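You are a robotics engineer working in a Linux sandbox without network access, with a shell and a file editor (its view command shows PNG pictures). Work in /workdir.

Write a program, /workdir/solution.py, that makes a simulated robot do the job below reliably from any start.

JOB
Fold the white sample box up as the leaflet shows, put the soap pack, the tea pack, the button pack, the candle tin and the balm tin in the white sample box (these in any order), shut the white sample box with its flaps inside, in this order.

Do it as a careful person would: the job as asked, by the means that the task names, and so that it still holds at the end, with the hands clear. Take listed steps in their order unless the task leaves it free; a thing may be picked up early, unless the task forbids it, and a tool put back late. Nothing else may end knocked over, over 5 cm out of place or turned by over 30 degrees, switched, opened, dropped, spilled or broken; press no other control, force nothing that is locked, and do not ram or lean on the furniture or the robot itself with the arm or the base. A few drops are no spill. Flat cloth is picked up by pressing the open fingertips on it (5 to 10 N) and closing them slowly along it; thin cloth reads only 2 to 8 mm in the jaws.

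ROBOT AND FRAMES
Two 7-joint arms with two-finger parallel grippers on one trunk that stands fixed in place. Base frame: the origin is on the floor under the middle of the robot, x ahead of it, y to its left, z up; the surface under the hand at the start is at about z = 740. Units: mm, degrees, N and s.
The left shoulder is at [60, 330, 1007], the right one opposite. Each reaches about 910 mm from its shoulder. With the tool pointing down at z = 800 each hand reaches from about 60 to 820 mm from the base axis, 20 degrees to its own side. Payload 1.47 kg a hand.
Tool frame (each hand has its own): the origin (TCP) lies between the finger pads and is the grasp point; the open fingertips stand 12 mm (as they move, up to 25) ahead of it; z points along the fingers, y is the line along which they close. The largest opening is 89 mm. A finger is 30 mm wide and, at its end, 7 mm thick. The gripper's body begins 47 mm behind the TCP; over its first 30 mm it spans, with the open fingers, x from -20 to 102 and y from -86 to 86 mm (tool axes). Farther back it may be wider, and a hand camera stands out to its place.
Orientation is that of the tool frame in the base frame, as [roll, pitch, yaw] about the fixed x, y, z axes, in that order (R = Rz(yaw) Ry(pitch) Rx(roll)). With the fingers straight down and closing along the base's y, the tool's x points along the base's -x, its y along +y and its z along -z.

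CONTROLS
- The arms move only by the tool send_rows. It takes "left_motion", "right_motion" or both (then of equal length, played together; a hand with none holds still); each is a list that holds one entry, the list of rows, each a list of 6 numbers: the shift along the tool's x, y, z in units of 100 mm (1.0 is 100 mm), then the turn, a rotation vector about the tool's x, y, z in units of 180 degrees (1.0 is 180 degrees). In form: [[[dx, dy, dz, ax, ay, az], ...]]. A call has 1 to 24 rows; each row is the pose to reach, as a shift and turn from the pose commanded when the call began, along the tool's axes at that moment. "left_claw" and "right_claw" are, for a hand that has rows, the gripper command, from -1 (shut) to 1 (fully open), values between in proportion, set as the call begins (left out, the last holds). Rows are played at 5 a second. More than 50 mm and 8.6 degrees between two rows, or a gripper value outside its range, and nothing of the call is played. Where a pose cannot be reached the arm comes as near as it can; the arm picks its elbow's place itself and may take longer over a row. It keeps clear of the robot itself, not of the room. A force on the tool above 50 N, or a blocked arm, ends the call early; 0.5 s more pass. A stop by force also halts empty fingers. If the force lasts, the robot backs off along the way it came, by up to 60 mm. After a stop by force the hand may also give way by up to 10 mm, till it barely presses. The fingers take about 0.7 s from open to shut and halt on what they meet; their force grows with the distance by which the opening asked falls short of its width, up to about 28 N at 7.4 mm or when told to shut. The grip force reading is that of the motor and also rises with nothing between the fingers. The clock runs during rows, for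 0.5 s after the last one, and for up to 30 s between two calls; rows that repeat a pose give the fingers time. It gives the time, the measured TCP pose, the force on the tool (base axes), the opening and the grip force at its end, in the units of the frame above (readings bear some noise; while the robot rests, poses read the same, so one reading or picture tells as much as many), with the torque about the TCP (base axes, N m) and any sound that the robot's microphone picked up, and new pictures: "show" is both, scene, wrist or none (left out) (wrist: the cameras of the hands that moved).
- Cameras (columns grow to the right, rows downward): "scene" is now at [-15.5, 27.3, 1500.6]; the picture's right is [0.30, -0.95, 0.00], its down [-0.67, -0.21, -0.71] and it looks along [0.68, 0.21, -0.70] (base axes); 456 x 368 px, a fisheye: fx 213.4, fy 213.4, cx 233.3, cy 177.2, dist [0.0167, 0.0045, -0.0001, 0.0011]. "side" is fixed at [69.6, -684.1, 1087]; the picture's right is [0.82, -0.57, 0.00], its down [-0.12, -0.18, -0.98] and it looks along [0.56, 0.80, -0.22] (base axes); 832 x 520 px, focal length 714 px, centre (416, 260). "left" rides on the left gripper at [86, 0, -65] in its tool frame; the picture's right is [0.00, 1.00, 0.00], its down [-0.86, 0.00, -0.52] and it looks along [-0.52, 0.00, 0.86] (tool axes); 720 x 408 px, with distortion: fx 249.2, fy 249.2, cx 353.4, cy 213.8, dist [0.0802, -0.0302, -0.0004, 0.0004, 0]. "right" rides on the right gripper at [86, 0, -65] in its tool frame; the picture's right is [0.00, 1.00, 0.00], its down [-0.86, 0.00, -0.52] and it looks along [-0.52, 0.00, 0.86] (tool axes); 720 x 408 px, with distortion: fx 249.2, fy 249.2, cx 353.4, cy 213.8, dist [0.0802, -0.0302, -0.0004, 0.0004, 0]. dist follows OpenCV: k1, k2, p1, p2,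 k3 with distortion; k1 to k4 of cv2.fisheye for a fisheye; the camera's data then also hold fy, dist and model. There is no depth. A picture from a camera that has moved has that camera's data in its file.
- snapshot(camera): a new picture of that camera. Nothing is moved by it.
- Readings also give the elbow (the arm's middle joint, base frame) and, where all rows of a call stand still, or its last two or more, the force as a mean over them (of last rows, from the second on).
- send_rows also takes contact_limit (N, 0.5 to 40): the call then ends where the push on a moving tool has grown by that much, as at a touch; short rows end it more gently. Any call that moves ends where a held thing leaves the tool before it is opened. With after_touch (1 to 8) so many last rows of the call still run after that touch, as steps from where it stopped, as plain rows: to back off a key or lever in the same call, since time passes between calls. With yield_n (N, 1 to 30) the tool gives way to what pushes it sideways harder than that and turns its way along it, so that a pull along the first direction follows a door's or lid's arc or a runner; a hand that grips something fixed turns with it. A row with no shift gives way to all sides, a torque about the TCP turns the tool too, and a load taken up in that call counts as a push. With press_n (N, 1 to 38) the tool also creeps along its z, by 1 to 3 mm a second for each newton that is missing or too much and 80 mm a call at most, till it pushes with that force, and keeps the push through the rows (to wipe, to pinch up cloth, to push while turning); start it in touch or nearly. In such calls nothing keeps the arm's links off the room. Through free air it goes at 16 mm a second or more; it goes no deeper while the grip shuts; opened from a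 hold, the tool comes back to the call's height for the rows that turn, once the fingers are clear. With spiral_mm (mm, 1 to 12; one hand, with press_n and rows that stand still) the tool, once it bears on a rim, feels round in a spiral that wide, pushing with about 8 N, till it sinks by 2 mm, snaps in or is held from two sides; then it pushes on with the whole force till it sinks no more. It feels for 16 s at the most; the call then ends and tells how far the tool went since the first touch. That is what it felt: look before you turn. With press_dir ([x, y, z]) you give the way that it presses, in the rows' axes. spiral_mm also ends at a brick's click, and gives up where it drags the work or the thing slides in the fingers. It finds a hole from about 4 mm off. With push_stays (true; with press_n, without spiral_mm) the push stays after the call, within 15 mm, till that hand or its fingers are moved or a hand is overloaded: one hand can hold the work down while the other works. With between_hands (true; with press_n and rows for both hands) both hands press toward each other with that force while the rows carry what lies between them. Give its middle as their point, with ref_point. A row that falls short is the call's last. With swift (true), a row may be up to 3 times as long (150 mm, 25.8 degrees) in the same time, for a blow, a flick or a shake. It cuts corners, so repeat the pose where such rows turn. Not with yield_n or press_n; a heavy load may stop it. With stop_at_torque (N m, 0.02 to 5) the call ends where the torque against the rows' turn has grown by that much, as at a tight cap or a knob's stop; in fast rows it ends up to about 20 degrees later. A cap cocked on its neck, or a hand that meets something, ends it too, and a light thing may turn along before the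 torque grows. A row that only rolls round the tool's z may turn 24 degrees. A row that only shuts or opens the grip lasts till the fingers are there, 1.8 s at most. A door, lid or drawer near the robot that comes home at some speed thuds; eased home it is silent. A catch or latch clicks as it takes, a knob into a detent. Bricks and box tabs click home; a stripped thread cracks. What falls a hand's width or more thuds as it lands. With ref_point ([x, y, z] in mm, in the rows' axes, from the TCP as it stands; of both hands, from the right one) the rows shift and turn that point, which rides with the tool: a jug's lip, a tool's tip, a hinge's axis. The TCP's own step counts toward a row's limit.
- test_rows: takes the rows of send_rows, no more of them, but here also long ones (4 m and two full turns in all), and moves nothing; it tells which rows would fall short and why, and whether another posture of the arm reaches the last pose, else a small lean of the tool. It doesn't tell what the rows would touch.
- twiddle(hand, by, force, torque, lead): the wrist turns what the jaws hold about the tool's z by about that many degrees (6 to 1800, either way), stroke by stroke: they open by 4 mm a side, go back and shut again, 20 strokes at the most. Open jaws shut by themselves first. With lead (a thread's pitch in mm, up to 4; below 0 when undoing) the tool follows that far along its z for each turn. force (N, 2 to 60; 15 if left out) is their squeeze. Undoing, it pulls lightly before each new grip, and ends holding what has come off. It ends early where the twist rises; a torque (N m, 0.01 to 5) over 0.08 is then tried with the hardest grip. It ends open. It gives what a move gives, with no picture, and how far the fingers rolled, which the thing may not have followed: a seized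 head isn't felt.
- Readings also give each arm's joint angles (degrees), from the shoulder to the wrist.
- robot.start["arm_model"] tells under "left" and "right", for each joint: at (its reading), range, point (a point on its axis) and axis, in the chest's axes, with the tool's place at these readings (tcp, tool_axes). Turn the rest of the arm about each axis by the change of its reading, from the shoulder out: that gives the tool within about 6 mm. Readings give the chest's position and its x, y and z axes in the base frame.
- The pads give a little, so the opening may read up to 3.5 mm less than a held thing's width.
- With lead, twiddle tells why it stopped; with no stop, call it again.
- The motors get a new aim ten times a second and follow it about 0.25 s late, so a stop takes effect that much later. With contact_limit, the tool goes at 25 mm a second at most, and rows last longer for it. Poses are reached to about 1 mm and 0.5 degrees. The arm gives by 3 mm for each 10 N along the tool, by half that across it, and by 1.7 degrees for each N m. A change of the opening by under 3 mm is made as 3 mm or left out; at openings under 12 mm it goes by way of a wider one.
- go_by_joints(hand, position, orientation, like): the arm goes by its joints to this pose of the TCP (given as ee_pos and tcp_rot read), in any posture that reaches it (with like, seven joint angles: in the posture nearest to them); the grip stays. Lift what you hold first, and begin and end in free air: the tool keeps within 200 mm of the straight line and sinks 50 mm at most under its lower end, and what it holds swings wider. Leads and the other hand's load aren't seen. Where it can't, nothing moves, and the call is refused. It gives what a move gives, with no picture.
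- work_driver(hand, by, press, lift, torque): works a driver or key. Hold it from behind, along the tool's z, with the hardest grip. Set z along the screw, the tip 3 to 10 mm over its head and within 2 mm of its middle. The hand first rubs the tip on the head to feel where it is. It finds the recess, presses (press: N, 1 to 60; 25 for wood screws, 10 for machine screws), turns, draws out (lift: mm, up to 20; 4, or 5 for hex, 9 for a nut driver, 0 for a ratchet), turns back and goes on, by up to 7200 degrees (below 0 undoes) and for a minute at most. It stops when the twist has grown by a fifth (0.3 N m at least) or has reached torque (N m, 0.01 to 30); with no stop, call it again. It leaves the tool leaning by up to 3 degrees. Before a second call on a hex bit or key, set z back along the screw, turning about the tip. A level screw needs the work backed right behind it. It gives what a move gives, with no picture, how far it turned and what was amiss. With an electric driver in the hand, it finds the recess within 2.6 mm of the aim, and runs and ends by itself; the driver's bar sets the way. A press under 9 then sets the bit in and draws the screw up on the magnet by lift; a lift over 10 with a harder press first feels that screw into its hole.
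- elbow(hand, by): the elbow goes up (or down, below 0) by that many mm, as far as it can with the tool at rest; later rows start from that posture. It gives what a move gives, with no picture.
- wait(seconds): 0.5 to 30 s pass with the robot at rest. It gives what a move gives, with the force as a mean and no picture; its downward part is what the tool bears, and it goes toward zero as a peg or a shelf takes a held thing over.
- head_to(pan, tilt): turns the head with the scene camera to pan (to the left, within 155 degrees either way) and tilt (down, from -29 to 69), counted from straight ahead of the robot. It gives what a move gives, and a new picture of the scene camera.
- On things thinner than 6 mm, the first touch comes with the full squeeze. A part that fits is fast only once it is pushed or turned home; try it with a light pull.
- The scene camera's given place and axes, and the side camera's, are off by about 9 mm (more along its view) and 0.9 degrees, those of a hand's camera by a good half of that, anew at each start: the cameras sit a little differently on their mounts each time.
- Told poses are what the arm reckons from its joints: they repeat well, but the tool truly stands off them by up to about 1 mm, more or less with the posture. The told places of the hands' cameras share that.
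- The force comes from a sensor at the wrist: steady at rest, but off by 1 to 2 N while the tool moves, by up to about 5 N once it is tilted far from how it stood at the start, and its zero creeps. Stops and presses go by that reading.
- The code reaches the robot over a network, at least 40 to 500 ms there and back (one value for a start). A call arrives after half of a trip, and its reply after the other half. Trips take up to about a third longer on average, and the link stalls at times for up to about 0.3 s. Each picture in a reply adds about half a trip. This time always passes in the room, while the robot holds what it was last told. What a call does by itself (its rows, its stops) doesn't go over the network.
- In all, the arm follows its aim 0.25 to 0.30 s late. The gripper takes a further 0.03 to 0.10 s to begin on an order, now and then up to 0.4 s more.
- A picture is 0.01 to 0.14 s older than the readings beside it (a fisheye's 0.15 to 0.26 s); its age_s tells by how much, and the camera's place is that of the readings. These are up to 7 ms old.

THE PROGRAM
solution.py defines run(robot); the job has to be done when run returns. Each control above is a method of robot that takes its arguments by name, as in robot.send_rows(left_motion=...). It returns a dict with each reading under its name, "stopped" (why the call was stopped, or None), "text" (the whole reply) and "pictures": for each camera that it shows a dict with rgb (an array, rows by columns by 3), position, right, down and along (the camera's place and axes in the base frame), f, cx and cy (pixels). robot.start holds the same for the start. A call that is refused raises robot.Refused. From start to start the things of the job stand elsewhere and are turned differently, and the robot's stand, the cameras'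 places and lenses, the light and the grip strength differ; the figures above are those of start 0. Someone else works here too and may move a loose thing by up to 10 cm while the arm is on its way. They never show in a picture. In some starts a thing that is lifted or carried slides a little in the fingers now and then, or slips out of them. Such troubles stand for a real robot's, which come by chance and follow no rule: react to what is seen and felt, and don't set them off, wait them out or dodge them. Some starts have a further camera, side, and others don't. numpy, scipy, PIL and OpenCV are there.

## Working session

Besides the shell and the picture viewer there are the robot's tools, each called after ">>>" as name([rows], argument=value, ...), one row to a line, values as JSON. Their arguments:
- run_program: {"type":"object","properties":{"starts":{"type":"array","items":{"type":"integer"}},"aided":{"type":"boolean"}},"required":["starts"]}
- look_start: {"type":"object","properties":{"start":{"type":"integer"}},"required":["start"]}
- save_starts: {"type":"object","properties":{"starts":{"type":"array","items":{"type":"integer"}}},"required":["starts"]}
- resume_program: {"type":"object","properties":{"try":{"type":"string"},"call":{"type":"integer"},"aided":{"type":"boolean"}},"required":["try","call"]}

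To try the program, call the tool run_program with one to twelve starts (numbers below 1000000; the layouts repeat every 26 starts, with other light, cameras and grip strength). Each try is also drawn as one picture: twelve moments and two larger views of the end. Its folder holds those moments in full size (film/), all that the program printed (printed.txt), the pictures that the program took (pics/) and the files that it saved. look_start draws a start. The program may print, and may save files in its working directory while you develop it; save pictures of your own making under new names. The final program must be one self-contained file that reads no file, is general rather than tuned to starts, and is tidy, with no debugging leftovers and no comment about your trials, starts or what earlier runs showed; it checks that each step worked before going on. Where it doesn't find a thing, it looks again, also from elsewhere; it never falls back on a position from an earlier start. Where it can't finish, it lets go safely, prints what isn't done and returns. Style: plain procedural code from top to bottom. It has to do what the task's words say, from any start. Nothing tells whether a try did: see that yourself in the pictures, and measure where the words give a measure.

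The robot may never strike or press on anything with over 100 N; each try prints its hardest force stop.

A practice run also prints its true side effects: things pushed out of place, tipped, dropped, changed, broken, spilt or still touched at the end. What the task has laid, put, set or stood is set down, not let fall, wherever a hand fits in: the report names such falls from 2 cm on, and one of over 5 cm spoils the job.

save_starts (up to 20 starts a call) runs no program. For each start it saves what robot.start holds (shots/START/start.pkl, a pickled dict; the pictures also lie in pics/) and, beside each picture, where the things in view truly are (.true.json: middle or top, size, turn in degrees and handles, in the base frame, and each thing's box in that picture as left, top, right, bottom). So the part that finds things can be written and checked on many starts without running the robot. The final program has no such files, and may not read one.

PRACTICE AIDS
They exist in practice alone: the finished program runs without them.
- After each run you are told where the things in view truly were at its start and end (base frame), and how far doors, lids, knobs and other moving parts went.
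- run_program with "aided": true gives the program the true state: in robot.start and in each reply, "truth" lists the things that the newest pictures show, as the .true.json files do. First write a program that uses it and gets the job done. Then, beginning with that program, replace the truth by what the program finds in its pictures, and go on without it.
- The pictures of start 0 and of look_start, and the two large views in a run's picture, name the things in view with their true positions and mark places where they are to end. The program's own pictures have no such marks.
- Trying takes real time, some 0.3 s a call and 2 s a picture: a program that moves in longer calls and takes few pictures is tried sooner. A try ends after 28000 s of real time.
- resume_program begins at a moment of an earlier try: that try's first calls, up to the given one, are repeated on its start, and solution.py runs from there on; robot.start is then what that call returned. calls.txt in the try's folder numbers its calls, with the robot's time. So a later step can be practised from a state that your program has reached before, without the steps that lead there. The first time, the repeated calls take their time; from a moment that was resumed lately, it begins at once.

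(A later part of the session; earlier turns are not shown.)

```bash
cd /workdir; sed -n 1,520p solution.py
```

```text
"""Fold the sample box, pack the five things into it and shut it.

The things are set aside, and the blank is slid and turned to where both hands reach it. One hand then pins
the card while the other folds a panel, far enough past its final angle for it to stay as it springs back.
The hands' cameras measure the box anew after each fold. STEPS, at the end, lists the steps in their order.

Units are mm, degrees and N. The box frame has its origin on the table under the middle of the box's
floor, +y toward the lid and +z up. A place is (x, y, yaw) on the table, a pose is (position, rotation).
The tray is the box once its front wall is locked.
"""
import cv2
import numpy as np
from scipy.optimize import least_squares
from scipy.spatial.transform import Rotation

L, R = 'left', 'right'
UP = np.array([0.0, 0.0, 1.0])
CARD = 2.6  # thickness
BASE = (0, 0, 0)  # the place of the base frame

# Points of the shut fingertips in the tool frame: the middle, the edge away from the camera, the edge under it.
TIP, TOE, HEEL = (0, 0, 24.6), (-15, 0, 24.6), (15, 0, 24.6)

# The things, in the order of packing: length, width, height; colour as log(red/green), log(blue/green) less
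# the table's; place in the box and the way that the thing's length lies there.
THINGS = {
    'candle tin': dict(size=(45, 45, 18), tint=(0.45, -0.80), place=(-33, 38), lies=90),
    'balm tin': dict(size=(45, 45, 18), tint=(1.10, 0.05), place=(33, 38), lies=90),
    'soap pack': dict(size=(62, 40, 18), tint=(0.58, 0.19), place=(-37, -23), lies=90),
    'tea pack': dict(size=(56, 44, 18), tint=(-0.27, -0.24), place=(35, -23), lies=90),
    'button pack': dict(size=(50, 36, 17), tint=(-0.20, 0.56), place=(-1, -22), lies=0),
}
CARD_TINT = (0.24, 0.10)


def both_sides(points):
    """An outline that is its own mirror image, from its right half."""
    return points + [(-x, y) for x, y in reversed(points)]


# The panels as they lie flat: parent, a point of the hinge, the way the panel leads from it, outline.
PANELS = {
    'floor': (None, (0, 0), 0, both_sides([(86.5, -76.5), (86.5, 76.5)])),
    'front': ('floor', (0, -76.5), -90, both_sides([(87, -129.7), (87, -76.5)])),
    'rim': ('front', (0, -129.7), -90, both_sides([(84, -136.4), (84, -129.7)])),
    'inner': ('rim', (0, -136.4), -90, both_sides([(81, -186), (84, -136.4)])),
    'back': ('floor', (0, 76.5), 90, both_sides([(87, 76.5), (87, 129.6)])),
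    'lid': ('back', (0, 129.6), 90, both_sides([(83, 129.6), (83, 272.7)])),
    'flap': ('lid', (0, 272.7), 90, both_sides([(78, 272.7), (66, 319)])),
}
for sx in (-1, 1):
    PANELS['side', sx] = ('floor', (86.5 * sx, 0), 90 - 90 * sx,
                          [(x * sx, y) for x, y in ((86.5, -73.2), (139.8, -73.2), (139.8, 73.2), (86.5, 73.2))])
    PANELS['wing', sx] = ('lid', (82 * sx, 215), 90 - 90 * sx,
                          [(x * sx, y) for x, y in ((82, 134.5), (100, 143.5), (114, 160), (127.8, 186),
                                                    (127.8, 249.5), (82, 267.5))])
    for sy in (-1, 1):
        PANELS['ear', sx, sy] = (('side', sx), (113 * sx, 73.2 * sy), 90 * sy,
                                 [(x * sx, y * sy + 0.5) for x, y in ((89, 73.2), (138, 73.2), (138, 113),
                                                                      (128, 133), (89, 133))])
    PANELS['tab', sx] = ('inner', (0, -186), -90,
                         [(x * sx, y) for x, y in ((30, -186), (66, -186), (64, -189), (32, -189))])

# The flat blank's corners, and the middle of its weight.
FLAT = np.array([(x, y, 0) for panel in PANELS.values() for x, y in panel[3]])
BALANCE = np.array([0.0, 60.0, 0.0])

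# What is known so far; run() sets it up.
#   robot, last   the robot and its latest reply         aim     each hand's commanded pose
#   table         the table's height                     mount   each camera's true shift and turn
#   near, right   the table's edges                      room    a map of the room at the table's back
#   work          how far ahead the box is folded        things  each thing's place
#   box, folds    the box's place, its panels' angles    firm    the walls that are locked upright
#   clicks        how many clicks have been heard
S = {}


class Trouble(Exception):
    """A step could not be done."""


class OutOfReach(Trouble):
    """An arm could not follow its path."""


# ---------------------------------------------------------------- geometry

def about(axis, degrees):
    """The matrix of a turn about an axis."""
    axis = np.array(axis, float)
    return Rotation.from_rotvec(axis / np.linalg.norm(axis) * np.radians(degrees)).as_matrix()


def toward(heading):
    """The level unit vector of a heading."""
    return np.array([np.cos(np.radians(heading)), np.sin(np.radians(heading)), 0.0])


def wrapped(degrees, period=360):
    return (degrees + period / 2) % period - period / 2


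def placed(points, where):
    """Points given in the frame of a thing that stands at where = (x, y, yaw), in the base frame."""
    return np.asarray(points, float) @ about(UP, where[2]).T + [where[0], where[1], S['table']]


def in_box_frame(points):
    return (np.asarray(points, float) - placed([0, 0, 0], S['box'])) @ about(UP, S['box'][2])


def in_tray(points):
    """Whether base-frame points lie within the walls of the tray."""
    return np.all(np.abs(in_box_frame(points)[..., :2]) < [86, 76], axis=-1) & bool(S['firm'])


def panel_frames(folds):
    """For each panel the turn and shift that take it from lying flat to its place in the box frame."""
    frames = {}
    for name, (parent, hinge, out, _) in PANELS.items():
        turn, shift = frames.get(parent, (np.eye(3), np.zeros(3)))
        fold = about(np.cross(toward(out), UP), folds.get(name, 0))
        hinge = np.array([*hinge, CARD / 2])
        frames[name] = turn @ fold, shift + turn @ (hinge - fold @ hinge)
    return frames


def panel_corners(name, frames, height=CARD / 2):
    """A panel's corners in the box frame, at a height within the card."""
    turn, shift = frames[name]
    return np.array([(x, y, height) for x, y in PANELS[name][3]]) @ turn.T + shift


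# ---------------------------------------------------------------- pictures

def project(pic, points, correction=None):
    """Pixels of base-frame points. The correction is the camera's true shift and turn in its own axes."""
    correction = S['mount'][pic['camera']] if correction is None else correction
    axes = np.array([pic['right'], pic['down'], pic['along']], float).T
    seen = (np.asarray(points, float) - pic['position']) @ axes - correction[:3]
    seen = seen @ Rotation.from_rotvec(np.radians(correction[3:])).as_matrix()
    x, y, z = seen[..., 0], seen[..., 1], seen[..., 2]
    k = list(pic.get('dist', [])) + [0.0] * 5
    if pic.get('model') == 'fisheye':
        radius = np.hypot(x, y) + 1e-9
        t = np.arctan2(radius, z)
        t = t * (1 + k[0] * t ** 2 + k[1] * t ** 4 + k[2] * t ** 6 + k[3] * t ** 8)
        u, v = x / radius * t, y / radius * t
    else:
        u, v = x / np.maximum(z, 1), y / np.maximum(z, 1)
        r2 = np.minimum(u * u + v * v, 3)
        gain = 1 + k[0] * r2 + k[1] * r2 ** 2 + k[4] * r2 ** 3
        u, v = (u * gain + 2 * k[2] * u * v + k[3] * (r2 + 2 * u * u),
                v * gain + 2 * k[3] * u * v + k[2] * (r2 + 2 * v * v))
    pixels = np.stack([pic['cx'] + pic['f'] * u, pic['cy'] + pic.get('fy', pic['f']) * v], -1)
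    return np.clip(pixels, -5000, 5000)


def sample(image, pixels):
    """The image's values at an array of pixels; zero outside it."""
    grid = np.asarray(pixels, np.float32)
    rows = grid if grid.ndim == 3 else grid[None]
    values = cv2.remap(image, rows[..., 0].copy(), rows[..., 1].copy(), cv2.INTER_LINEAR)
    return values if grid.ndim == 3 else values[0]


def sorted_colours(pic, camera):
    """The picture with maps of its tint, of the green table and of white card added."""
    rgb = cv2.GaussianBlur(np.asarray(pic['rgb'], np.float32), (0, 0), 0.9) + 2
    logs = np.log(rgb)
    tint, light = logs[..., [0, 2]] - logs[..., 1:2], logs[..., 1]
    green = (tint[..., 0] < -0.18) & (np.abs(tint[..., 1] + 0.08) < 0.13) & (light > 3)
    table_tint = np.median(tint[green], axis=0) if green.mean() > 0.02 else np.array([-0.31, -0.08])
    light = light - (np.median(light[green]) if green.mean() > 0.02 else 4.2)
    tint = tint - table_tint
    table = (np.linalg.norm(tint, axis=-1) < 0.13) & (light > -0.9)
    card = (np.linalg.norm(tint - CARD_TINT, axis=-1) < 0.13) & (light > -0.6)
    whiteness = rgb[..., 0] - np.exp(table_tint[0]) * rgb[..., 1]
    return dict(pic, camera=camera, position=np.array(pic['position'], float), tint=tint, light=light,
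                table=table.astype(np.float32), card=card.astype(np.float32),
                whiteness=whiteness.astype(np.float32))


def table_grid(step):
    """A grid of base-frame points on the table, in front of the robot."""
    xs, ys = np.arange(100, 1000, step), np.arange(-750, 800, step)
    return np.stack(np.meshgrid(xs, ys, [S['table']], indexing='ij'), -1)[:, :, 0]


def box_mask(pic, where, folds):
    """The part of the picture that the box would cover."""
    frames = panel_frames(folds)
    mask = np.zeros(pic['table'].shape, np.uint8)
    for name in PANELS:
        corners = np.vstack([panel_corners(name, frames, height) for height in (0, CARD)])
        pixels = project(pic, placed(corners, where))
        cv2.fillConvexPoly(mask, cv2.convexHull(np.round(pixels * 8).astype(np.int32)), 1, shift=3)
    return mask.astype(np.float32)


def box_edges(pic, where, folds, names, reach):
    """Where the picture shows the named panels' outline against the table, within reach pixels.

    Gives the outline's points in the box frame, the pixels found for them, the outline's normals in the
    picture, and the number of points whose edge is not hidden by something else.
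    """
    frames = panel_frames(folds)
    eye = about(UP, -where[2]) @ (pic['position'] - placed([0, 0, 0], where))
    points, alongs, middles = [], [], []
    for name in names:
        corners, face = panel_corners(name, frames), frames[name][0] @ UP
        middle = corners.mean(axis=0)
        for a, b in zip(corners, np.roll(corners, 1, axis=0)):
            length = np.linalg.norm(b - a)
            along = (b - a) / length
            outward = np.cross(along, face) * np.sign(np.cross(along, face) @ (a - middle))
            for s in np.arange(4, length - 3, 4):
                point = a + along * s
                points.append(point - face * CARD / 2 * np.sign((eye - point) @ face * ((eye - point) @ outward)))
                alongs.append(along)
                middles.append(middle)
    points = np.array(points)
    pixels, ahead, inside = (project(pic, placed(p, where)) for p in (points, points + alongs, middles))
    normals = (ahead - pixels)[:, ::-1] * [1, -1]
    normals /= np.linalg.norm(normals, axis=1, keepdims=True) + 1e-9
    normals *= np.sign(np.sum(normals * (pixels - inside), axis=1, keepdims=True))
    mask = box_mask(pic, where, folds)
    height, width = mask.shape
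    free = np.all([sample(mask, pixels + normals * d) < 0.3 for d in (2.5, 5)], axis=0)
    free &= np.all((pixels > 6) & (pixels < [width - 7, height - 7]), axis=1)
    if not free.any():
        return np.zeros((0, 3)), np.zeros((0, 2)), np.zeros((0, 2)), 0
    points, pixels, normals = points[free], pixels[free], normals[free]
    steps = np.arange(-reach - 3, reach + 3.1, 0.5)
    lines = pixels[:, None] + normals[:, None] * steps[None, :, None]
    white, table, card = (sample(pic[key], lines) for key in ('whiteness', 'table', 'card'))
    drop = white[:, 4:-8] - white[:, 8:-4]
    drop = np.maximum(drop, 0) * (card[:, :-12] > 0.5) * (table[:, 12:] > 0.5)
    peak = np.argmax(drop, axis=1)[:, None]
    weights = np.maximum(drop - 0.5 * drop.max(axis=1, keepdims=True), 0)
    weights *= np.abs(np.arange(drop.shape[1]) - peak) <= 4
    found = weights.sum(axis=1) > 0
    offsets = (weights @ steps[6:-6])[found] / weights.sum(axis=1)[found]
    in_view = np.mean(table + card, axis=1) > 0.7
    pixels = pixels[found] + normals[found] * offsets[:, None]
    return points[found], pixels, normals[found], int(np.sum(in_view | found))


def softened(misses, scale):
    """Misses scaled down so that outliers count for little in a sum of squares."""
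    return np.sign(misses) * scale * np.sqrt(np.log1p((misses / scale) ** 2))


def fit_box(pics, where, folds, names, cameras=(), reaches=(14, 6, 3)):
    """Refine the box's place, and the mounts of the named cameras. Also gives the share of edges that fit."""
    where = np.array(where, float)
    for reach in reaches:
        edges = [box_edges(pic, where, folds, names, reach) for pic in pics]
        if sum(len(edge[0]) for edge in edges) < 25:
            return where, 0.0

        def misses(values):
            mounts = dict(S['mount'], **{c: values[3 + 6 * i:9 + 6 * i] for i, c in enumerate(cameras)})
            off = np.concatenate([
                np.sum((project(pic, placed(points, values), mounts[pic['camera']]) - pixels) * normals, axis=1)
                for pic, (points, pixels, normals, _) in zip(pics, edges)])
            priors = [mounts[c] / [4, 4, 4, 0.5, 0.5, 0.5] for c in cameras]
            return np.concatenate([softened(off, reach / 4), *priors, (values[:3] - where) * 0.02])

        fit = least_squares(misses, np.concatenate([where] + [S['mount'][c] for c in cameras]), max_nfev=25)
        where = fit.x[:3]
        for i, camera in enumerate(cameras):
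            S['mount'][camera] = fit.x[3 + 6 * i:9 + 6 * i]
    count = sum(len(edge[0]) for edge in edges)
    return where, float(np.sum(np.abs(fit.fun[:count]) < softened(2.8, reach / 4)) / sum(edge[3] for edge in edges))


def search_box(pics, folds, yaws):
    """The two likeliest rough places of the box, from its footprint among the white patches on the table."""
    step = 6
    grid = table_grid(step) + UP * CARD
    card, table = (np.max([sample(pic[key], project(pic, grid)) for pic in pics], axis=0) for key in ('card', 'table'))
    card = np.where(table > 0.5, 0, card)
    card, table = (np.pad(image, 40).astype(np.float32) for image in (card, table))
    frames = panel_frames(folds)
    places = []
    for yaw in yaws:
        shape = np.zeros((121, 121), np.uint8)
        for name in PANELS:
            corners = panel_corners(name, frames) @ about(UP, yaw).T
            cv2.fillConvexPoly(shape, np.round(corners[:, 1::-1] / step + 60).astype(np.int32), 1)
        ring = (cv2.dilate(shape, np.ones((9, 9), np.uint8)) - shape).astype(np.float32)
        score = (cv2.matchTemplate(card - 3 * table, shape.astype(np.float32), cv2.TM_CCORR)
                 + cv2.matchTemplate(2 * table - card, ring, cv2.TM_CCORR))
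        i, j = np.unravel_index(np.argmax(score), score.shape)
        places.append((score[i, j], grid[0, 0, 0] + (i + 20) * step, grid[0, 0, 1] + (j + 20) * step, yaw))
    places = [np.array(place[1:]) for place in sorted(places, reverse=True)]
    return places[:1] + [place for place in places if abs(wrapped(place[2] - places[0][2])) > 30][:1]


def search_near(pics, where, folds):
    """The rough place, uphill from where, at which the box covers most white card and least table."""
    def cover(place):
        return sum(np.sum(box_mask(pic, place, folds) * (pic['card'] - pic['table'])) for pic in pics)

    moves = np.vstack([np.zeros(3), np.diag([1, 1, 0.4]), -np.diag([1, 1, 0.4])])
    for step in [24] * 8 + [12] * 6 + [5] * 6:
        where = max(where + moves * step, key=cover)
    return where


def seen_fold(pics, name, angles):
    """The one of these angles of a panel that best explains the pictures; the first where they tell nothing."""
    scores = np.zeros(len(angles))
    scores[0] = 150
    ground = table_grid(10)
    ground = ground[(ground[..., 0] > S['near'] + 15) & (ground[..., 0] < 700) & (np.abs(ground[..., 1]) < 480)]
    for pic in pics:
        rays = ground - pic['position']
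        ahead = ground[rays @ pic['along'] > 0.55 * np.linalg.norm(rays, axis=1)]
        on_table = cv2.fillConvexPoly(np.zeros_like(pic['card']), cv2.convexHull(np.int32(project(pic, ahead))), 1)
        evidence = pic['card'] * on_table - pic['table'] * (pic['card'] == 0)
        scores += [np.sum(box_mask(pic, S['box'], {**S['folds'], name: angle}) * evidence) for angle in angles]
    return angles[int(np.argmax(scores))]


def is_tin(name):
    return name.endswith('tin')


def thing_corners(name):
    """A thing's corners in its own frame."""
    length, width, height = THINGS[name]['size']
    if length == width:
        ring = np.array([toward(a)[:2] for a in range(0, 360, 15)]) * width / 2
    else:
        ring = np.array([(-1, -1), (1, -1), (1, 1), (-1, 1)]) * [length / 2, width / 2]
    return np.array([(x, y, z) for z in (0, height) for x, y in ring])


def grid_round(point, height):
    """A fine level grid round a point, at a height over the table."""
    cells = np.arange(-80, 80, 0.8)
    return np.stack(np.meshgrid(point[0] + cells, point[1] + cells, [S['table'] + height], indexing='ij'), -1)[:, :, 0]


def thing_patches(pic, name, grid):
    """The outlines, in cells of the grid, of the patches that have the thing's colour; the largest first."""
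    pixels = project(pic, grid)
    tint, light = sample(pic['tint'], pixels), sample(pic['light'], pixels)
    own = np.array(THINGS[name]['tint'])
    depth = tint @ own / (own @ own)
    alike = np.linalg.norm(tint - depth[..., None] * own, axis=-1) < 0.1 + 0.2 * depth * np.linalg.norm(own)
    background = in_tray(grid) * (own @ CARD_TINT) / (own @ own)
    contrast = (depth - background) / (1 - background)
    mask = (light > -1.3) & alike & (contrast > 0.52)
    if is_tin(name):
        # Glare on the glossy lid makes its colour pale, but leaves the hue.
        hue = (own - CARD_TINT) / np.linalg.norm(own - CARD_TINT)
        colour = tint - CARD_TINT
        mask |= (light > -0.2) & (colour @ hue > 0.12) & (np.abs(colour @ [hue[1], -hue[0]]) < 0.07)
    mask = cv2.morphologyEx(mask.astype(np.uint8), cv2.MORPH_OPEN, np.ones((2, 2), np.uint8))
    patches = []
    for outline in cv2.findContours(mask, cv2.RETR_EXTERNAL, cv2.CHAIN_APPROX_NONE)[0]:
        if len(outline) > 15:
            inside = cv2.drawContours(np.zeros_like(mask), [outline], 0, 1, -1) & mask
            fullest = np.percentile(np.maximum(depth, contrast)[inside > 0], 90)
            if (0.62 if is_tin(name) else 0.72) < fullest < (1.3 if name == 'soap pack' else 2):
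                patches.append(outline)
    return sorted(patches, key=cv2.contourArea, reverse=True)


def fit_thing(pic, name, near):
    """The place of a thing near a point, and the share of its outline that fits."""
    length, width, height = THINGS[name]['size']
    lift = CARD * in_tray([near[0], near[1], 0])
    top = S['table'] + lift + height
    grid = grid_round(near, lift + height)
    patches = thing_patches(pic, name, grid)
    if not patches or cv2.contourArea(cv2.convexHull(patches[0])) * 0.64 < 0.3 * length * width:
        return None, 0.0
    rim = grid[patches[0][:, 0, 1], patches[0][:, 0, 0]]
    middle = (rim.max(axis=0) + rim.min(axis=0)) / 2
    slack = max(2.5, 2 * np.linalg.norm(middle - pic['position']) / pic['f'])
    beyond = rim + 2 * slack * (rim - middle) / (np.linalg.norm(rim - middle, axis=1, keepdims=True) + 1e-9)
    rim = rim[sample(pic['table'] + pic['card'], project(pic, beyond)) > 0.5][::3, :2]
    if len(rim) < 12:
        return None, 0.0

    def outline(where):
        rays = placed(thing_corners(name) + UP * lift, where) - pic['position']
        flat = (pic['position'] + rays * ((top - pic['position'][2]) / rays[:, 2:]))[:, :2]
        return flat[cv2.convexHull(np.float32(flat), returnPoints=False)[:, 0]]

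    def misses(where):
        corners = outline(where)
        normals = (np.roll(corners, -1, axis=0) - corners)[:, ::-1] * [1, -1]
        normals /= np.linalg.norm(normals, axis=1, keepdims=True)
        return np.max(rim @ normals.T - np.sum(corners * normals, axis=1), axis=1)

    fits = [least_squares(misses, [middle[0], middle[1], yaw], loss='cauchy', f_scale=1.5, max_nfev=25)
            for yaw in ([0] if length == width else range(0, 180, 30))]
    fit = min(fits, key=lambda f: f.cost)
    whole = cv2.arcLength(np.float32(outline(fit.x)), True) / 2.65
    return fit.x, min(1.0, np.sum(np.abs(fit.fun) < slack) / whole)


def find_thing(pics, name, least_share=0.4):
    """The place of a thing that lies on the table or in the box, from the picture that shows it best; or None."""
    length, width, height = THINGS[name]['size']
    grid = table_grid(3) + UP * height
    best = (0.0, None)
    for pic in pics:
        patches = [p for p in thing_patches(pic, name, grid)
                   if 0.25 < cv2.contourArea(cv2.convexHull(p)) * 9 / (length * width) < 3]
        for patch in patches[:3]:
            near = grid[patch[:, 0, 1], patch[:, 0, 0]].mean(axis=0)
            where, share = fit_thing(pic, name, near)
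            score = share / np.linalg.norm(near - pic['position'])
            if share > least_share and score > best[0]:
                best = (score, where)
    return best[1]


# ---------------------------------------------------------------- the arms

def act(control, **arguments):
    """Call a control of the robot, keep its reply and count the clicks heard."""
    S['last'] = getattr(S['robot'], control)(**arguments)
    S['clicks'] += sum(line.count('click') for line in S['last']['text'].splitlines() if line.startswith('heard'))
    return S['last']


def look(*cameras):
    return [sorted_colours(S['robot'].snapshot(camera=camera)['pictures'][camera], camera) for camera in cameras]


def tool(point, heading, lean=0, tip=TIP, lean_to=None, frame=None):
    """The pose that puts a point of the fingertips on a point of the box frame (or another frame).

    The hand's camera stands toward heading, and the hand leans that way, or toward lean_to.
    """
    frame = S['box'] if frame is None else frame
    tilt = about(toward(90 + (heading if lean_to is None else lean_to)), lean)
    turn = about(UP, frame[2]) @ tilt @ about(UP, heading) @ np.diag([1.0, -1.0, -1.0])
    return placed(point, frame) - turn @ tip, turn


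def open_tip(opening):
    """The point between the fingertips, which draw back as the jaws open."""
    return 0, 0, np.interp(opening, [0, 21.6, 44.8, 67, 88.8], [24.6, 25.3, 23.7, 19.5, 12.6])


def shifted(pose, shift):
    """A pose shifted along the axes of the box frame."""
    return pose[0] + about(UP, S['box'][2]) @ np.array(shift, float), pose[1]


def reading(hand):
    """The hand's measured pose."""
    last = S['last']
    return np.array(last[hand + '_ee_pos']), Rotation.from_euler('xyz', last[hand + '_tcp_rot'], True).as_matrix()


def fingertip(hand, tip=TIP):
    """Where a point of the fingertips is, in the box frame."""
    position, turn = reading(hand)
    return in_box_frame(position + turn @ tip)


def force(hand):
    """The force on the hand, in the axes of the box frame."""
    return about(UP, -S['box'][2]) @ np.array(S['last'][hand + '_force'])


def opening(hand):
    return S['last'][hand + '_gripper_width']


def arm_chain(hand, joints):
    """The tool's pose, and the joints' points and axes, at these joint angles."""
    model = S['robot'].start['arm_model'][hand]
    turn, shift = np.array(S['last']['chest axes'], float).T, np.array(S['last']['chest position'], float)
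    points, axes = [], []
    for point, axis, change in zip(np.array(model['point']), model['axis'], np.subtract(joints, model['at'])):
        points.append(turn @ point + shift)
        axes.append(turn @ axis)
        joint = about(axis, change)
        turn, shift = turn @ joint, shift + turn @ (point - joint @ point)
    return (turn @ model['tcp'] + shift, turn @ np.transpose(model['tool_axes'])), np.array(points), np.array(axes)


def shoulder(hand):
    return arm_chain(hand, S['last'][hand + '_joint angles'])[1][0]


def bearing(hand, point):
    """The direction from the hand's shoulder to a point."""
    away = point[:2] - shoulder(hand)[:2]
    return np.degrees(np.arctan2(away[1], away[0]))


def apart(a, b):
    """The distance and the angle between two poses."""
    return np.linalg.norm(a[0] - b[0]), np.degrees(Rotation.from_matrix(a[1].T @ b[1]).magnitude())


def posture(hand, pose):
    """Joint angles for a pose, with the elbow high and the joints off their limits; None if out of reach."""
    low, high = np.array(S['robot'].start['arm_model'][hand]['range']).T
    middle, half = (low + high) / 2, (high - low) / 2
    best = (-np.inf, None)
    for roll in (-120, 0, 120):
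        joints = np.array([20 if hand == L else -20, 10, 0, 90, 0, 75, roll], float)
        for step in range(60):
            now, points, axes = arm_chain(hand, joints)
            miss = np.r_[(pose[0] - now[0]) / 300, Rotation.from_matrix(pose[1] @ now[1].T).as_rotvec()]
            jacobian = np.vstack([np.cross(axes, now[0] - points).T / 300, axes.T])
            inverse = jacobian.T @ np.linalg.inv(jacobian @ jacobian.T + 1e-4 * np.eye(6))
            wish = -3 * ((joints - middle) / half) ** 7
```

```bash
cd /workdir; sed -n 520,1100p solution.py
```

```text
            wish = -3 * ((joints - middle) / half) ** 7
            wish[:3] += np.cross(axes[:3], points[3] - points[:3])[:, 2] / 300
            change = inverse @ miss + (np.eye(7) - inverse @ jacobian) @ wish * (0.15 if step < 50 else 0)
            change *= min(1, 0.35 / (np.abs(change).max() + 1e-9))
            joints = np.clip(joints + np.degrees(change), low + 1, high - 1)
        score = min(np.min(half - np.abs(joints - middle)), 35) + points[3, 2] / 20
        if max(apart(now, pose)) < 1 and score > best[0]:
            best = (score, joints)
    return best[1]


def give(hand):
    """How far the tool yields, in mm for each newton on it: mostly at the shoulder, elbow and wrist."""
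    pose, points, axes = arm_chain(hand, S['last'][hand + '_joint angles'])
    jacobian = np.cross(axes, pose[0] - points).T
    return jacobian @ np.diag([1.7, 1.03, 0, 1.08, 0.27, 1.28, 0]) @ jacobian.T * 1e-6 + np.eye(3) / 4


def unloaded(hand):
    """Where the hand would stand without the force on it."""
    position, turn = reading(hand)
    load = np.array(S['last'][hand + '_force'])
    return (position - give(hand) @ load if np.linalg.norm(load) > 1.5 else position), turn


def aim(hand):
    """The pose that the hand is commanded to."""
    if hand in S['aim'] and np.linalg.norm(force(hand)) > 1.5:
        return S['aim'][hand]
    return unloaded(hand)


def between(a, b, share):
    turn = Rotation.from_matrix(a[1].T @ b[1]).as_rotvec()
    return a[0] + (b[0] - a[0]) * share, a[1] @ Rotation.from_rotvec(turn * share).as_matrix()


def as_row(start, pose):
    shift, turn = start[1].T @ (pose[0] - start[0]), Rotation.from_matrix(start[1].T @ pose[1]).as_rotvec()
    return np.r_[shift / 100, turn / np.pi].tolist()


def move_hands(paths, step=40, jaws=None, **options):
    """Take the hands through their lists of poses together. Gives why they were stopped, or None."""
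    rows = {hand: [aim(hand)] for hand in paths}
    for poses in zip(*paths.values()):
        gaps = [apart(rows[hand][-1], pose) for hand, pose in zip(paths, poses)]
        count = max(1, *(int(np.ceil(max(length / step, angle / 7.5))) for length, angle in gaps))
        for hand, pose in zip(paths, poses):
            rows[hand] += [between(rows[hand][-1], pose, (i + 1) / count) for i in range(count)]
    if 'press_n' not in options and 'contact_limit' not in options:
        rows = {hand: poses + poses[-1:] for hand, poses in rows.items()}
    total = len(next(iter(rows.values()))) - 1
    chunk = int(np.ceil(total / np.ceil(total / 22)))
    for first in range(0, total, chunk):
        for hand in paths:
            options[hand + '_motion'] = [[as_row(rows[hand][first], pose) for pose in rows[hand][first + 1:][:chunk]]]
            S['aim'].pop(hand, None)
            if jaws is not None:
                options[hand + '_claw'] = float(np.clip(jaws / 44.4 - 1, -1, 1))
        stopped = act('send_rows', **options)['stopped']
        if stopped:
            if 'passed its limit' in stopped or 'blocked' in stopped:
                raise Trouble('a hand ran into something')
            return stopped
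    for hand in paths:
        goal = rows[hand][-1]
        S['aim'][hand] = (unloaded(hand)[0], goal[1]) if 'press_n' in options else goal
        length, angle = apart(unloaded(hand), S['aim'][hand])
        if 'out of reach' in S['last']['text'] and (length > 12 or angle > 6):
            raise OutOfReach(f'the {hand} hand cannot get where it has to')
    return None


def move(hand, *poses, **options):
    return move_hands({hand: poses}, **options)


def make_good(hand, pose):
    """Make up for what the arm has yielded on its way to a pose. Tells whether it got there."""
    for _ in range(2):
        position, turn = aim(hand)
        move(hand, (position + np.clip(pose[0] - reading(hand)[0], -10, 10), turn), step=4)
        if apart(reading(hand), pose)[0] < 3:
            return True
    return False


def set_jaws(hand, width):
    for _ in range(2):
        if not move(hand, *[aim(hand)] * 2, jaws=width):
            return


def rise(hand, height, **options):
    """Lift the fingertips straight up to a height over the table, unless they are higher."""
    move(hand, shifted(aim(hand), UP * max(0, height - fingertip(hand)[2])), **options)


def travel(hand, pose):
    """Go through free air to a pose, and take a good posture on the way."""
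    joints = posture(hand, pose)
    if joints is None:
        raise Trouble(f'the {hand} hand cannot reach that far')
    rise(hand, 140)
    angles = Rotation.from_matrix(pose[1]).as_euler('xyz', degrees=True)
    try:
        act('go_by_joints', hand=hand, position=pose[0].tolist(), orientation=angles.tolist(), like=joints.tolist())
        S['aim'][hand] = pose
    except S['robot'].Refused:
        move(hand, pose)


def hover(hand, pose):
    """Go to a pose in free air: straight where the wrist has room to turn, else by the joints."""
    now = reading(hand)
    rolls = [wrapped(np.degrees(np.arctan2(turn[1, 0], turn[0, 0])) - bearing(hand, position))
             for position, turn in (now, pose)]
    if max(np.abs(rolls)) < 140 and abs(rolls[1] - rolls[0]) < 120:
        try:
            move(hand, pose)
            return
        except OutOfReach:
            S['aim'].pop(hand)
    travel(hand, pose)


def press(hand, poses, newtons, direction, **options):
    """Go through poses while pressing along a direction of the box frame."""
    along = aim(hand)[1].T @ about(UP, S['box'][2]) @ np.array(direction, float)
    return move(hand, *poses, press_n=float(newtons), press_dir=along.tolist(), **options)


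def lean_on(hand, newtons, direction, rows=5, **options):
    """Press along a direction of the box frame, for the time of so many rows."""
    press(hand, [aim(hand)] * rows, newtons, direction, **options)


def touch_down(hand, depth):
    """Lower the fingertips slowly, by depth at most, till they bear lightly on something. Tells whether they do."""
    if not move(hand, shifted(aim(hand), -UP * depth), step=1.5, contact_limit=2):
        return False
    lean_on(hand, 3, -UP, 3)
    return True


def pin(hand, newtons):
    """Press straight down on what lies just under the fingertips, and keep pressing."""
    lean_on(hand, 3, -UP, 4, push_stays=True)
    straight = about(UP, -S['box'][2]) @ give(hand) @ -UP
    straight /= np.linalg.norm(straight)
    lean_on(hand, newtons * -straight[2], straight, 6, push_stays=True)


# ---------------------------------------------------------------- looking round

def stand_by(hand):
    """Raise a hand to its own side of the table, from where its camera sees all of it."""
    side = 1 if hand == L else -1
    travel(hand, tool((520, 50 + 350 * side, 260), 90 * side, frame=BASE))


def feel_table():
    """Touch a bare spot of the table to learn its height."""
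    grid = table_grid(6)
    bare = np.max([sample(pic['table'], project(pic, grid)) for pic in look(R, 'scene')], axis=0) > 0.5
    room = np.minimum(cv2.distanceTransform(bare.astype(np.uint8), cv2.DIST_L2, 3) * 6, 90)
    score = room * 10 - np.linalg.norm(grid[..., :2] - [480, -330], axis=-1)
    spot = grid[np.unravel_index(np.argmax(score), score.shape)]
    move(R, tool((spot[0], spot[1], 25), -90, frame=BASE), jaws=0)
    if not touch_down(R, 50):
        raise Trouble('the table is not where it should be')
    S['table'] += fingertip(R)[2]
    stand_by(R)


def survey_table(pics):
    """Find the table's near edge, its right edge, and what stands at its back."""
    grid = table_grid(6)
    xs, ys = grid[:, 0, 0], grid[0, :, 1]
    bare = np.max([sample(pic['table'], project(pic, grid)) for pic in pics], axis=0) > 0.5
    S['near'] = xs[np.argmax(bare[:, np.abs(ys) < 420].mean(axis=1) > 0.35)]
    S['right'] = ys[np.argmax(bare[(xs > 350) & (xs < 700)].mean(axis=0) > 0.5)]
    seen = np.max([sample(np.maximum(pic['table'], box_mask(pic, S['box'], {})), project(pic, grid))
                   for pic in pics], axis=0)
    taken = cv2.morphologyEx((seen < 0.5).astype(np.uint8), cv2.MORPH_OPEN, np.ones((15, 15), np.uint8))
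    taken[xs < 550] = 0
    S['room'] = cv2.distanceTransform(1 - taken, cv2.DIST_L2, 3) * 6


def room_at(points):
    """How far points are from whatever stands at the back of the table."""
    return sample(S['room'], (points[..., ::-1] - [-750, 100]) / 6)


def measure_box(*cameras):
    """Measure the box's place by its flat and firm panels; look for it from above if it is not there."""
    frames = panel_frames(S['folds'])
    names = [name for name in PANELS if frames[name][0][2, 2] > 0.999 or name in S['firm']]

    def fitted(pics, place, reaches):
        where, share = fit_box(pics, place, S['folds'], names, reaches=reaches)
        return where, share * (room_at(where[None, :2])[0] > 40)

    def sought(pics, *others):
        places = search_box([*pics, *others], S['folds'], range(-40, 41, 4) if S['folds'] else range(-180, 180, 4))
        places += [where, search_near([*pics, *others], S['box'], S['folds'])]
        return max((fitted(pics, place, (14, 10, 6, 3)) for place in places), key=lambda fit: fit[1])

    pics = look(*cameras)
    where, share = fitted(pics, S['box'], (14, 6, 3))
    if share < 0.6:
        where, share = sought(pics)
    if share < 0.6:
        stand_by(R)
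        stand_by(L)
        pics = look(L, R)
        where, share = sought(pics, *look('scene'))
    if share < 0.35:
        raise Trouble('the box is not to be seen')
    S['box'] = np.array([where[0], where[1], wrapped(where[2])])
    return pics


def fit_mounts(pics):
    """Learn from pictures of the flat blank how the cameras sit on the hands. Tells whether that worked."""
    before = dict(S['mount'])
    where, share = fit_box(pics, S['box'], {}, list(PANELS), cameras=(L, R), reaches=(25, 14, 6, 3, 3))
    S.update(dict(box=where) if share > 0.85 else dict(mount=before))
    return share > 0.85


def look_down(name, near):
    """Measure a thing near a point from straight above, however it lies. Gives its width as seen, or None."""
    for _ in range(2):
        hover(R, tool((near[0], near[1] + 85, 140), -90, frame=BASE))
        grid = grid_round(near, 25)
        patches = thing_patches(look(R)[0], name, grid)
        if not patches or cv2.contourArea(cv2.convexHull(patches[0])) < 600:
            return None
        middle, sides, angle = cv2.minAreaRect(np.float32(grid[patches[0][:, 0, 1], patches[0][:, 0, 0], :2]))
        S['things'][name] = np.array([*middle, angle + 90 * (sides[0] < sides[1])])
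        if np.linalg.norm(np.subtract(middle, near[:2])) < 15:
            break
        near = middle
    return min(sides)


def is_flat(name, width):
    """Whether a thing that shows this width from above lies flat, and neither on edge nor up on a wall."""
    return bool(width) and 30 < width < 1.18 * THINGS[name]['size'][1]


def locate(name):
    """Look for a thing from the side, then in the tray, then with the other cameras, then from over the table."""
    stand_by(R)
    pics = look(R)
    where = find_thing(pics, name)
    if S['firm'] and (where is None or in_tray(where)) and look_down(name, S['box'] if where is None else where):
        return
    if where is None:
        pics += look(L, 'scene')
        where = find_thing(pics[1:], name)
    for x, y, heading in ((640, -150, -90), (420, -420, 0), (560, -20, -45), (420, -200, -90), (560, -380, -90)):
        if where is None:
            travel(R, tool((x, y, 300), heading, frame=BASE))
            pics += look(R, 'scene')
            where = find_thing(pics[-2:], name)
    if where is None:
        where = find_thing(pics, name, least_share=0.1)
    if where is None:
        raise Trouble(f'the {name} is not to be seen')
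    S['things'][name] = where


def survey_things(pics):
    """Find all five things, and look again for those that the pictures do not show."""
    for name in THINGS:
        where = find_thing(pics, name)
        if where is None:
            locate(name)
        else:
            S['things'][name] = where


# ---------------------------------------------------------------- handling the things

def grasp_pose(where, heading, lean, width, lift=0.0):
    """The pose in which the jaws hold a thing of this width that stands lift above the table at where."""
    point = np.array([where[0], where[1], 5 + lift]) - toward(heading) * (15 - lean / 5)
    return tool(point, heading, -lean, tip=np.add(open_tip(width), (-15, 0, 0)), frame=BASE)


def drawn_back(pose, distance, height=0):
    """A pose drawn back along the fingers, and raised."""
    return pose[0] - pose[1][:, 2] * distance + UP * height, pose[1]


def walls():
    """The outlines of the tray's walls, with a margin; none before they stand."""
    halves = ((77, -80), (95, -80), (95, 80), (77, 80)), ((-90, 62), (90, 62), (90, 85), (-90, 85))
    return [placed([(sign * x, sign * y, 0) for x, y in wall], S['box'])
            for sign in (1, -1) for wall in halves if S['firm']]


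def neighbours(name):
    """The outlines of all things but one."""
    return [placed(thing_corners(other), at) for other, at in S['things'].items() if other != name]


def clearance(points, outlines):
    """Each point's distance from the nearest of some outlines; below zero within one."""
    hulls = [cv2.convexHull(np.float32(outline[:, :2])) for outline in outlines]
    return np.array([min((-cv2.pointPolygonTest(hull, (float(x), float(y)), True) for hull in hulls), default=np.inf)
                     for x, y in points])


def finger_gap(name):
    """How far each finger keeps from a thing as it goes down beside it."""
    return 5 if in_tray(S['things'][name]) else 12


def choose_grasp(name, wanted=None):
    """The merit, hand, heading, lean and width of the grasp that takes a thing with most room for the fingers.

    With a wanted heading, the right hand takes the thing across its width and as near to that heading as it can.
    Without, the jaws may meet a far pack askew; they square it as they close.
    """
    where, gap = S['things'][name], finger_gap(name)
    length, width, _ = THINGS[name]['size']
    choices = []
    for hand in (R, L) if wanted is None and not in_tray(where) else (R,):
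        distance, ahead = np.linalg.norm(where[:2] - shoulder(hand)[:2]), bearing(hand, where)
        for turn in range(0, 360, 15 if is_tin(name) else 10 if wanted is None else 180):
            off, skew = wrapped(where[2] + turn - ahead), 0 if is_tin(name) else abs(wrapped(turn, 90))
            heading, across = ahead + off, length if abs(wrapped(turn, 180)) > 45 else width
            fingers = [where[:2] + (toward(heading) * a + toward(heading + 90) * side * (across / 2 + b))[:2]
                       for a in (-15, 0, 15) for b in (gap, gap + 12) for side in (-1, 1)]
            room = min(clearance(fingers, walls()).min(), max(clearance(fingers, neighbours(name)).min(), -4))
            awkward = abs(off if wanted is None else heading - wanted) / 10 + across - width + 60 * (hand == L)
            for lean in (0, 15, 30, 40, 50):
                gain = 275 * toward(lean)[1] * toward(off)[0] - 135 * (1 - toward(lean)[0]) + lean / 2
                if abs(off) <= (125 if lean == 0 else 60) and distance < 712 + gain and skew <= 20:
                    choices.append((6 * min(room, 10) - lean - awkward - 3 * skew, hand, heading, lean, across))
    for merit, hand, heading, lean, across in sorted(choices, reverse=True)[:30]:
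        pose = grasp_pose(where[:2] + toward(bearing(hand, where))[:2] * 6, heading, lean, across)
        if posture(hand, drawn_back(pose, 80, 50)) is not None and posture(hand, pose) is not None:
            return merit, hand, heading, lean, across
    return -np.inf, None, 0, 0, 0


def hover_over(name, wanted):
    """Bring a hand over a thing and measure it from there. Gives the hand, heading, lean and width to take it with."""
    inside = in_tray(S['things'][name])
    if inside and not is_flat(name, look_down(name, S['things'][name])):
        return None
    for _ in range(3):
        _, hand, heading, lean, width = choose_grasp(name, wanted)
        if hand is None:
            raise Trouble(f'the {name} lies out of reach')
        was = S['things'][name]
        pose = grasp_pose(was, heading, lean, width)
        travel(hand, drawn_back(pose, 80, 50))
        move(hand, drawn_back(pose, 70), jaws=width + 2 * finger_gap(name) + lean / 4)
        where, share = (was, 1) if inside else fit_thing(look(hand)[0], name, was)
        if share < 0.3:
            break
        S['things'][name] = where
        turned = 0 if is_tin(name) else wrapped(where[2] - was[2], 180)
        if np.linalg.norm(where[:2] - was[:2]) < 30 and abs(turned) < 25:
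            return hand, heading + turned, lean, width
        if hand == L:
            stand_by(L)
    return None


def nudge(name):
    """Draw a thing toward open ground by its top, so that it falls flat if it leans or stands on edge.

    One that lies flat in the tray is left alone: it would only take the tray with it.
    """
    width = look_down(name, S['things'][name])
    middle, across = S['things'][name] * [1, 1, 0], S['things'][name][2] + 90
    if not width or is_flat(name, width) and in_tray(middle):
        return
    strokes = []
    for way in across + np.arange(0, 360, 45):
        end = middle + toward(way) * 45
        room = min(*clearance([end[:2]], walls() + neighbours(name)), end[0] - S['near'] - 30, end[1] - S['right'], 45)
        toppling = abs(toward(way - across)[0]) * (width <= 30)
        strokes.append((room + 40 * toppling + 100 * (in_tray(end) == in_tray(middle)), way))
    way = max(strokes)[1]
    heading = wrapped(way + 115, 180) - 25
    for shift in range(0, 25, 5):
        start = middle + toward(way) * shift
        if clearance([(start + toward(heading) * a)[:2] for a in (-15, 0, 15)], walls()).min() > 3:
            break
    hover(R, tool(start + UP * 80, heading, frame=BASE))
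    set_jaws(R, 0)
    if touch_down(R, 72):
        press(R, [(aim(R)[0] + toward(way) * 45, aim(R)[1])], 3, -UP, step=5)
    rise(R, 90)
    locate(name)


def holds(hand, width):
    return abs(opening(hand) - width + 1) < 4


def pick_up(name, wanted=None):
    """Take a thing in the jaws. Gives the grasp's hand, heading, lean and width, and how high the fingers stopped.

    Where that fails it gives None, after looking where the thing is, and nudging it if it lies as before.
    """
    grasp = hover_over(name, wanted)
    where = S['things'][name]
    if grasp:
        hand, heading, lean, width = grasp
        pose = grasp_pose(where, heading, lean, width, CARD * in_tray(where))
        move(hand, drawn_back(pose, 65))
        if move(hand, pose, step=5, contact_limit=4):
            move(hand, drawn_back(aim(hand), 2))
        set_jaws(hand, 0)
        if holds(hand, width):
            return *grasp, max(0, reading(hand)[0][2] - pose[0][2])
        set_jaws(hand, opening(hand) + 10)
        rise(hand, 80)
    stand_by(L)
    locate(name)
    now = S['things'][name][:2]
    if np.linalg.norm(now - where[:2]) < 45 and np.linalg.norm(now - shoulder(R)[:2]) < 670:
        nudge(name)
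    return None


def way_to(hand, name, goal):
    """The corner of a thing's way to a goal, and its lift on the way: low, if the way leads round all else."""
    start, outlines = S['things'][name][:2], walls() + neighbours(name)
    farthest = max(690, np.linalg.norm(start - shoulder(hand)[:2]))
    corners = [(start + goal) / 2 + (x, y) for x in range(-160, 161, 32) for y in range(-160, 161, 32)]
    for corner in sorted(corners, key=lambda at: np.linalg.norm(at - start) ** 2 + np.linalg.norm(at - goal) ** 2):
        if (330 < np.linalg.norm(corner - shoulder(hand)[:2]) < farthest and room_at(corner[None])[0] > 100
                and corner[0] > S['near'] + 70 and corner[1] > S['right'] + 50):
            points = np.vstack([np.linspace(start, corner, 15), np.linspace(corner, goal, 15)])
            room = clearance(points, outlines)
            if np.all(room >= np.minimum(42, room[0] - 1 + np.linalg.norm(points - start, axis=1) / 4)):
                return corner, 8
    return (start + goal) / 2, 30 if clearance(np.linspace(start, goal, 20), walls()).min() > 25 else 70


def carry(name, grasp, goal, heading):
    """Carry a thing over the table to a goal, and turn the hand to a heading. Tells whether it is still held."""
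    hand, first, lean, width, high = grasp
    corner, lift = way_to(hand, name, goal)
    way = zip((S['things'][name], corner, goal), np.linspace(first, heading, 3))
    return not move(hand, *[grasp_pose(*at, lean, width, high + lift) for at in way], step=30) and holds(hand, width)


def lower(hand):
    """Lower what the hand holds, if anything, till it stands. Gives the fingertips' height then."""
    toe = np.add(open_tip(opening(hand)), (-15, 0, 0))
    for limit in (2, 3, 3):
        height = fingertip(hand, toe)[2]
        if opening(hand) > 12:
            move(hand, shifted(aim(hand), -UP * (height + 2)), contact_limit=limit)
        if not 10 < fingertip(hand, toe)[2] < height - 2:
            break
    return fingertip(hand, toe)[2]


def set_down(hand):
    """Lower what the hand holds and let go of it. Gives the fingertips' height then."""
    height = lower(hand)
    set_jaws(hand, opening(hand) + 8)
    return height


def free_spot(hand, name):
    """A place for a thing, clear of the others, off the ground that folding and packing need, near the right arm."""
    xs, ys = ((400, 500, 600, 690), (-300, -400)) if hand == R else ((560, 640), (-110, -30, 50))
    others = [at[:2] for other, at in S['things'].items() if other != name]
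    spots = [np.array([x + dx, max(y, S['right'] + 55)]) for x in xs for y in ys for dx in (0, -30)]

    def merit(spot):
        room = min(np.linalg.norm(spot - other) for other in others)
        return 10 * min(room, 60 + clearance([spot], [placed(FLAT, S['box'])])[0], 98) + spot[0] / 10 - spot[1] / 3

    return max(spots, key=merit)


def in_the_way(name):
    """Whether a thing lies on the ground that folding needs, or where the right hand cannot take it from above."""
    where = S['things'][name]
    return where[1] > -270 or not 300 < np.linalg.norm(where[:2] - shoulder(R)[:2]) < 690


def set_aside(name):
    """Try to move a thing to a free spot. Where that fails, look where it lies now."""
    grasp = pick_up(name)
    if grasp:
        hand, heading, *_, high = grasp
        was, spot = S['things'][name], free_spot(hand, name)
        swing = bearing(hand, spot) - bearing(hand, was)
        arrived = carry(name, grasp, spot, heading + swing)
        stacked = set_down(hand) > 16 + high
        rise(hand, 80)
        S['things'][name] = np.array([spot[0], spot[1], was[2] + swing])
        if hand == L:
            stand_by(L)
        if not arrived:
            locate(name)
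        elif stacked:
            nudge(name)


def clear_the_ground():
    """Set the five things aside, where the right hand can take them from straight above."""
    for _ in range(20):
        if not any(map(in_the_way, THINGS)):
            travel(R, tool((560, -370, 260), -90, frame=BASE))
            survey_things(look(R))
            if not any(map(in_the_way, THINGS)):
                return
        set_aside(max(filter(in_the_way, THINGS), key=lambda name: choose_grasp(name)[0]))
    raise Trouble('the things could not be set aside')


# ---------------------------------------------------------------- bringing the blank to the work place

def drag_blank(shift):
    """Slide the blank by a shift in the base frame, with a fingertip on its middle."""
    middle = placed(BALANCE, S['box'])[:2]
    length = np.linalg.norm(shift)
    hover(L, tool((*middle, 100), -90, frame=BASE))
    move(L, tool((*middle, 9), -90, frame=BASE), jaws=0)
    touch_down(L, 12)
    lean_on(L, 12, -UP)
    position, turn = aim(L)
    stroke = np.r_[shift, 0] * (min(length, 170) * 1.1 + 6) / length
    press(L, [(position + stroke, turn)], 12, -UP, step=9)
    S['box'] = S['box'] + stroke / 1.15


def plan_pushes(where, angle, margin):
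    """The ways to turn a blank at where by pushing an end sideways: the finger's path, the turns, the end place."""
    way = np.sign(angle)
    outline = placed(FLAT, where)
    for x, y in ((-83 * way, -160), (128 * way, 218), (72 * way, 296)):
        pivot = placed((0, BALANCE[1] - 170 ** 2 / (y - BALANCE[1]), 0), where)
        start = placed((x + 23 * np.sign(x), y, 0), where)
        turns = np.linspace(0, angle + way * np.degrees(8 / np.linalg.norm(start - pivot)), 7)
        points = np.vstack([start, placed(BALANCE, where), placed((0, 0, 0), where), outline]) - pivot
        swept = np.array([pivot + points @ about(UP, a).T for a in turns])[..., :2]
        path, reach = swept[:, 0], np.linalg.norm(swept[:, 0] - shoulder(L)[:2], axis=1)
        room = min(path[:, 0].min() - S['near'] - 25, room_at(path).min() - 70, reach.min() - 290, 705 - reach.max(),
                   swept[:, 1, 0].min() - S['near'] - 90, room_at(swept).min() - 10,
                   swept[..., 0].min() - 130, swept[..., 1].min() + 255)
        if room > margin:
            yield path, turns, np.r_[swept[-1, 2], where[2] + angle]


def push_round(path, turns):
    """Set the left fingertips on the table and push the blank's edge along a path. Tells whether they got there."""
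    ahead = bearing(L, path[3])
    heading = ahead + wrapped(S['box'][2] + turns[3] - ahead, 180) - turns[3]
    hover(L, tool((*path[0], 100), heading, frame=BASE))
    move(L, tool((*path[0], 6), heading, frame=BASE), jaws=0)
    touch_down(L, 12)
    offset = aim(L)[0] - tool((*path[0], 0), heading, frame=BASE)[0]
    poses = [tool(np.r_[point, 0] + offset, heading + a, frame=BASE) for point, a in zip(path, turns)]
    return not press(L, poses[1:], 3, -UP, step=10, contact_limit=15)


def turn_blank(goal):
    """Turn the blank toward straight, or first slide it to where there is room for that. Tells whether it turned."""
    shifts = [(0, 0)] + [(x, y) for x in range(-200, 201, 25) for y in range(-240, 241, 40)]
    plans = []
    for angle in {np.clip(-S['box'][2], -most, most) for most in (50, 25)}:
        for shift in shifts:
            for path, turns, end in plan_pushes(S['box'] + [*shift, 0], angle, 15 * any(shift)):
                cost = 150 * any(shift) + np.hypot(*shift) + np.linalg.norm(end[:2] - goal) / 2 - 8 * abs(angle)
```

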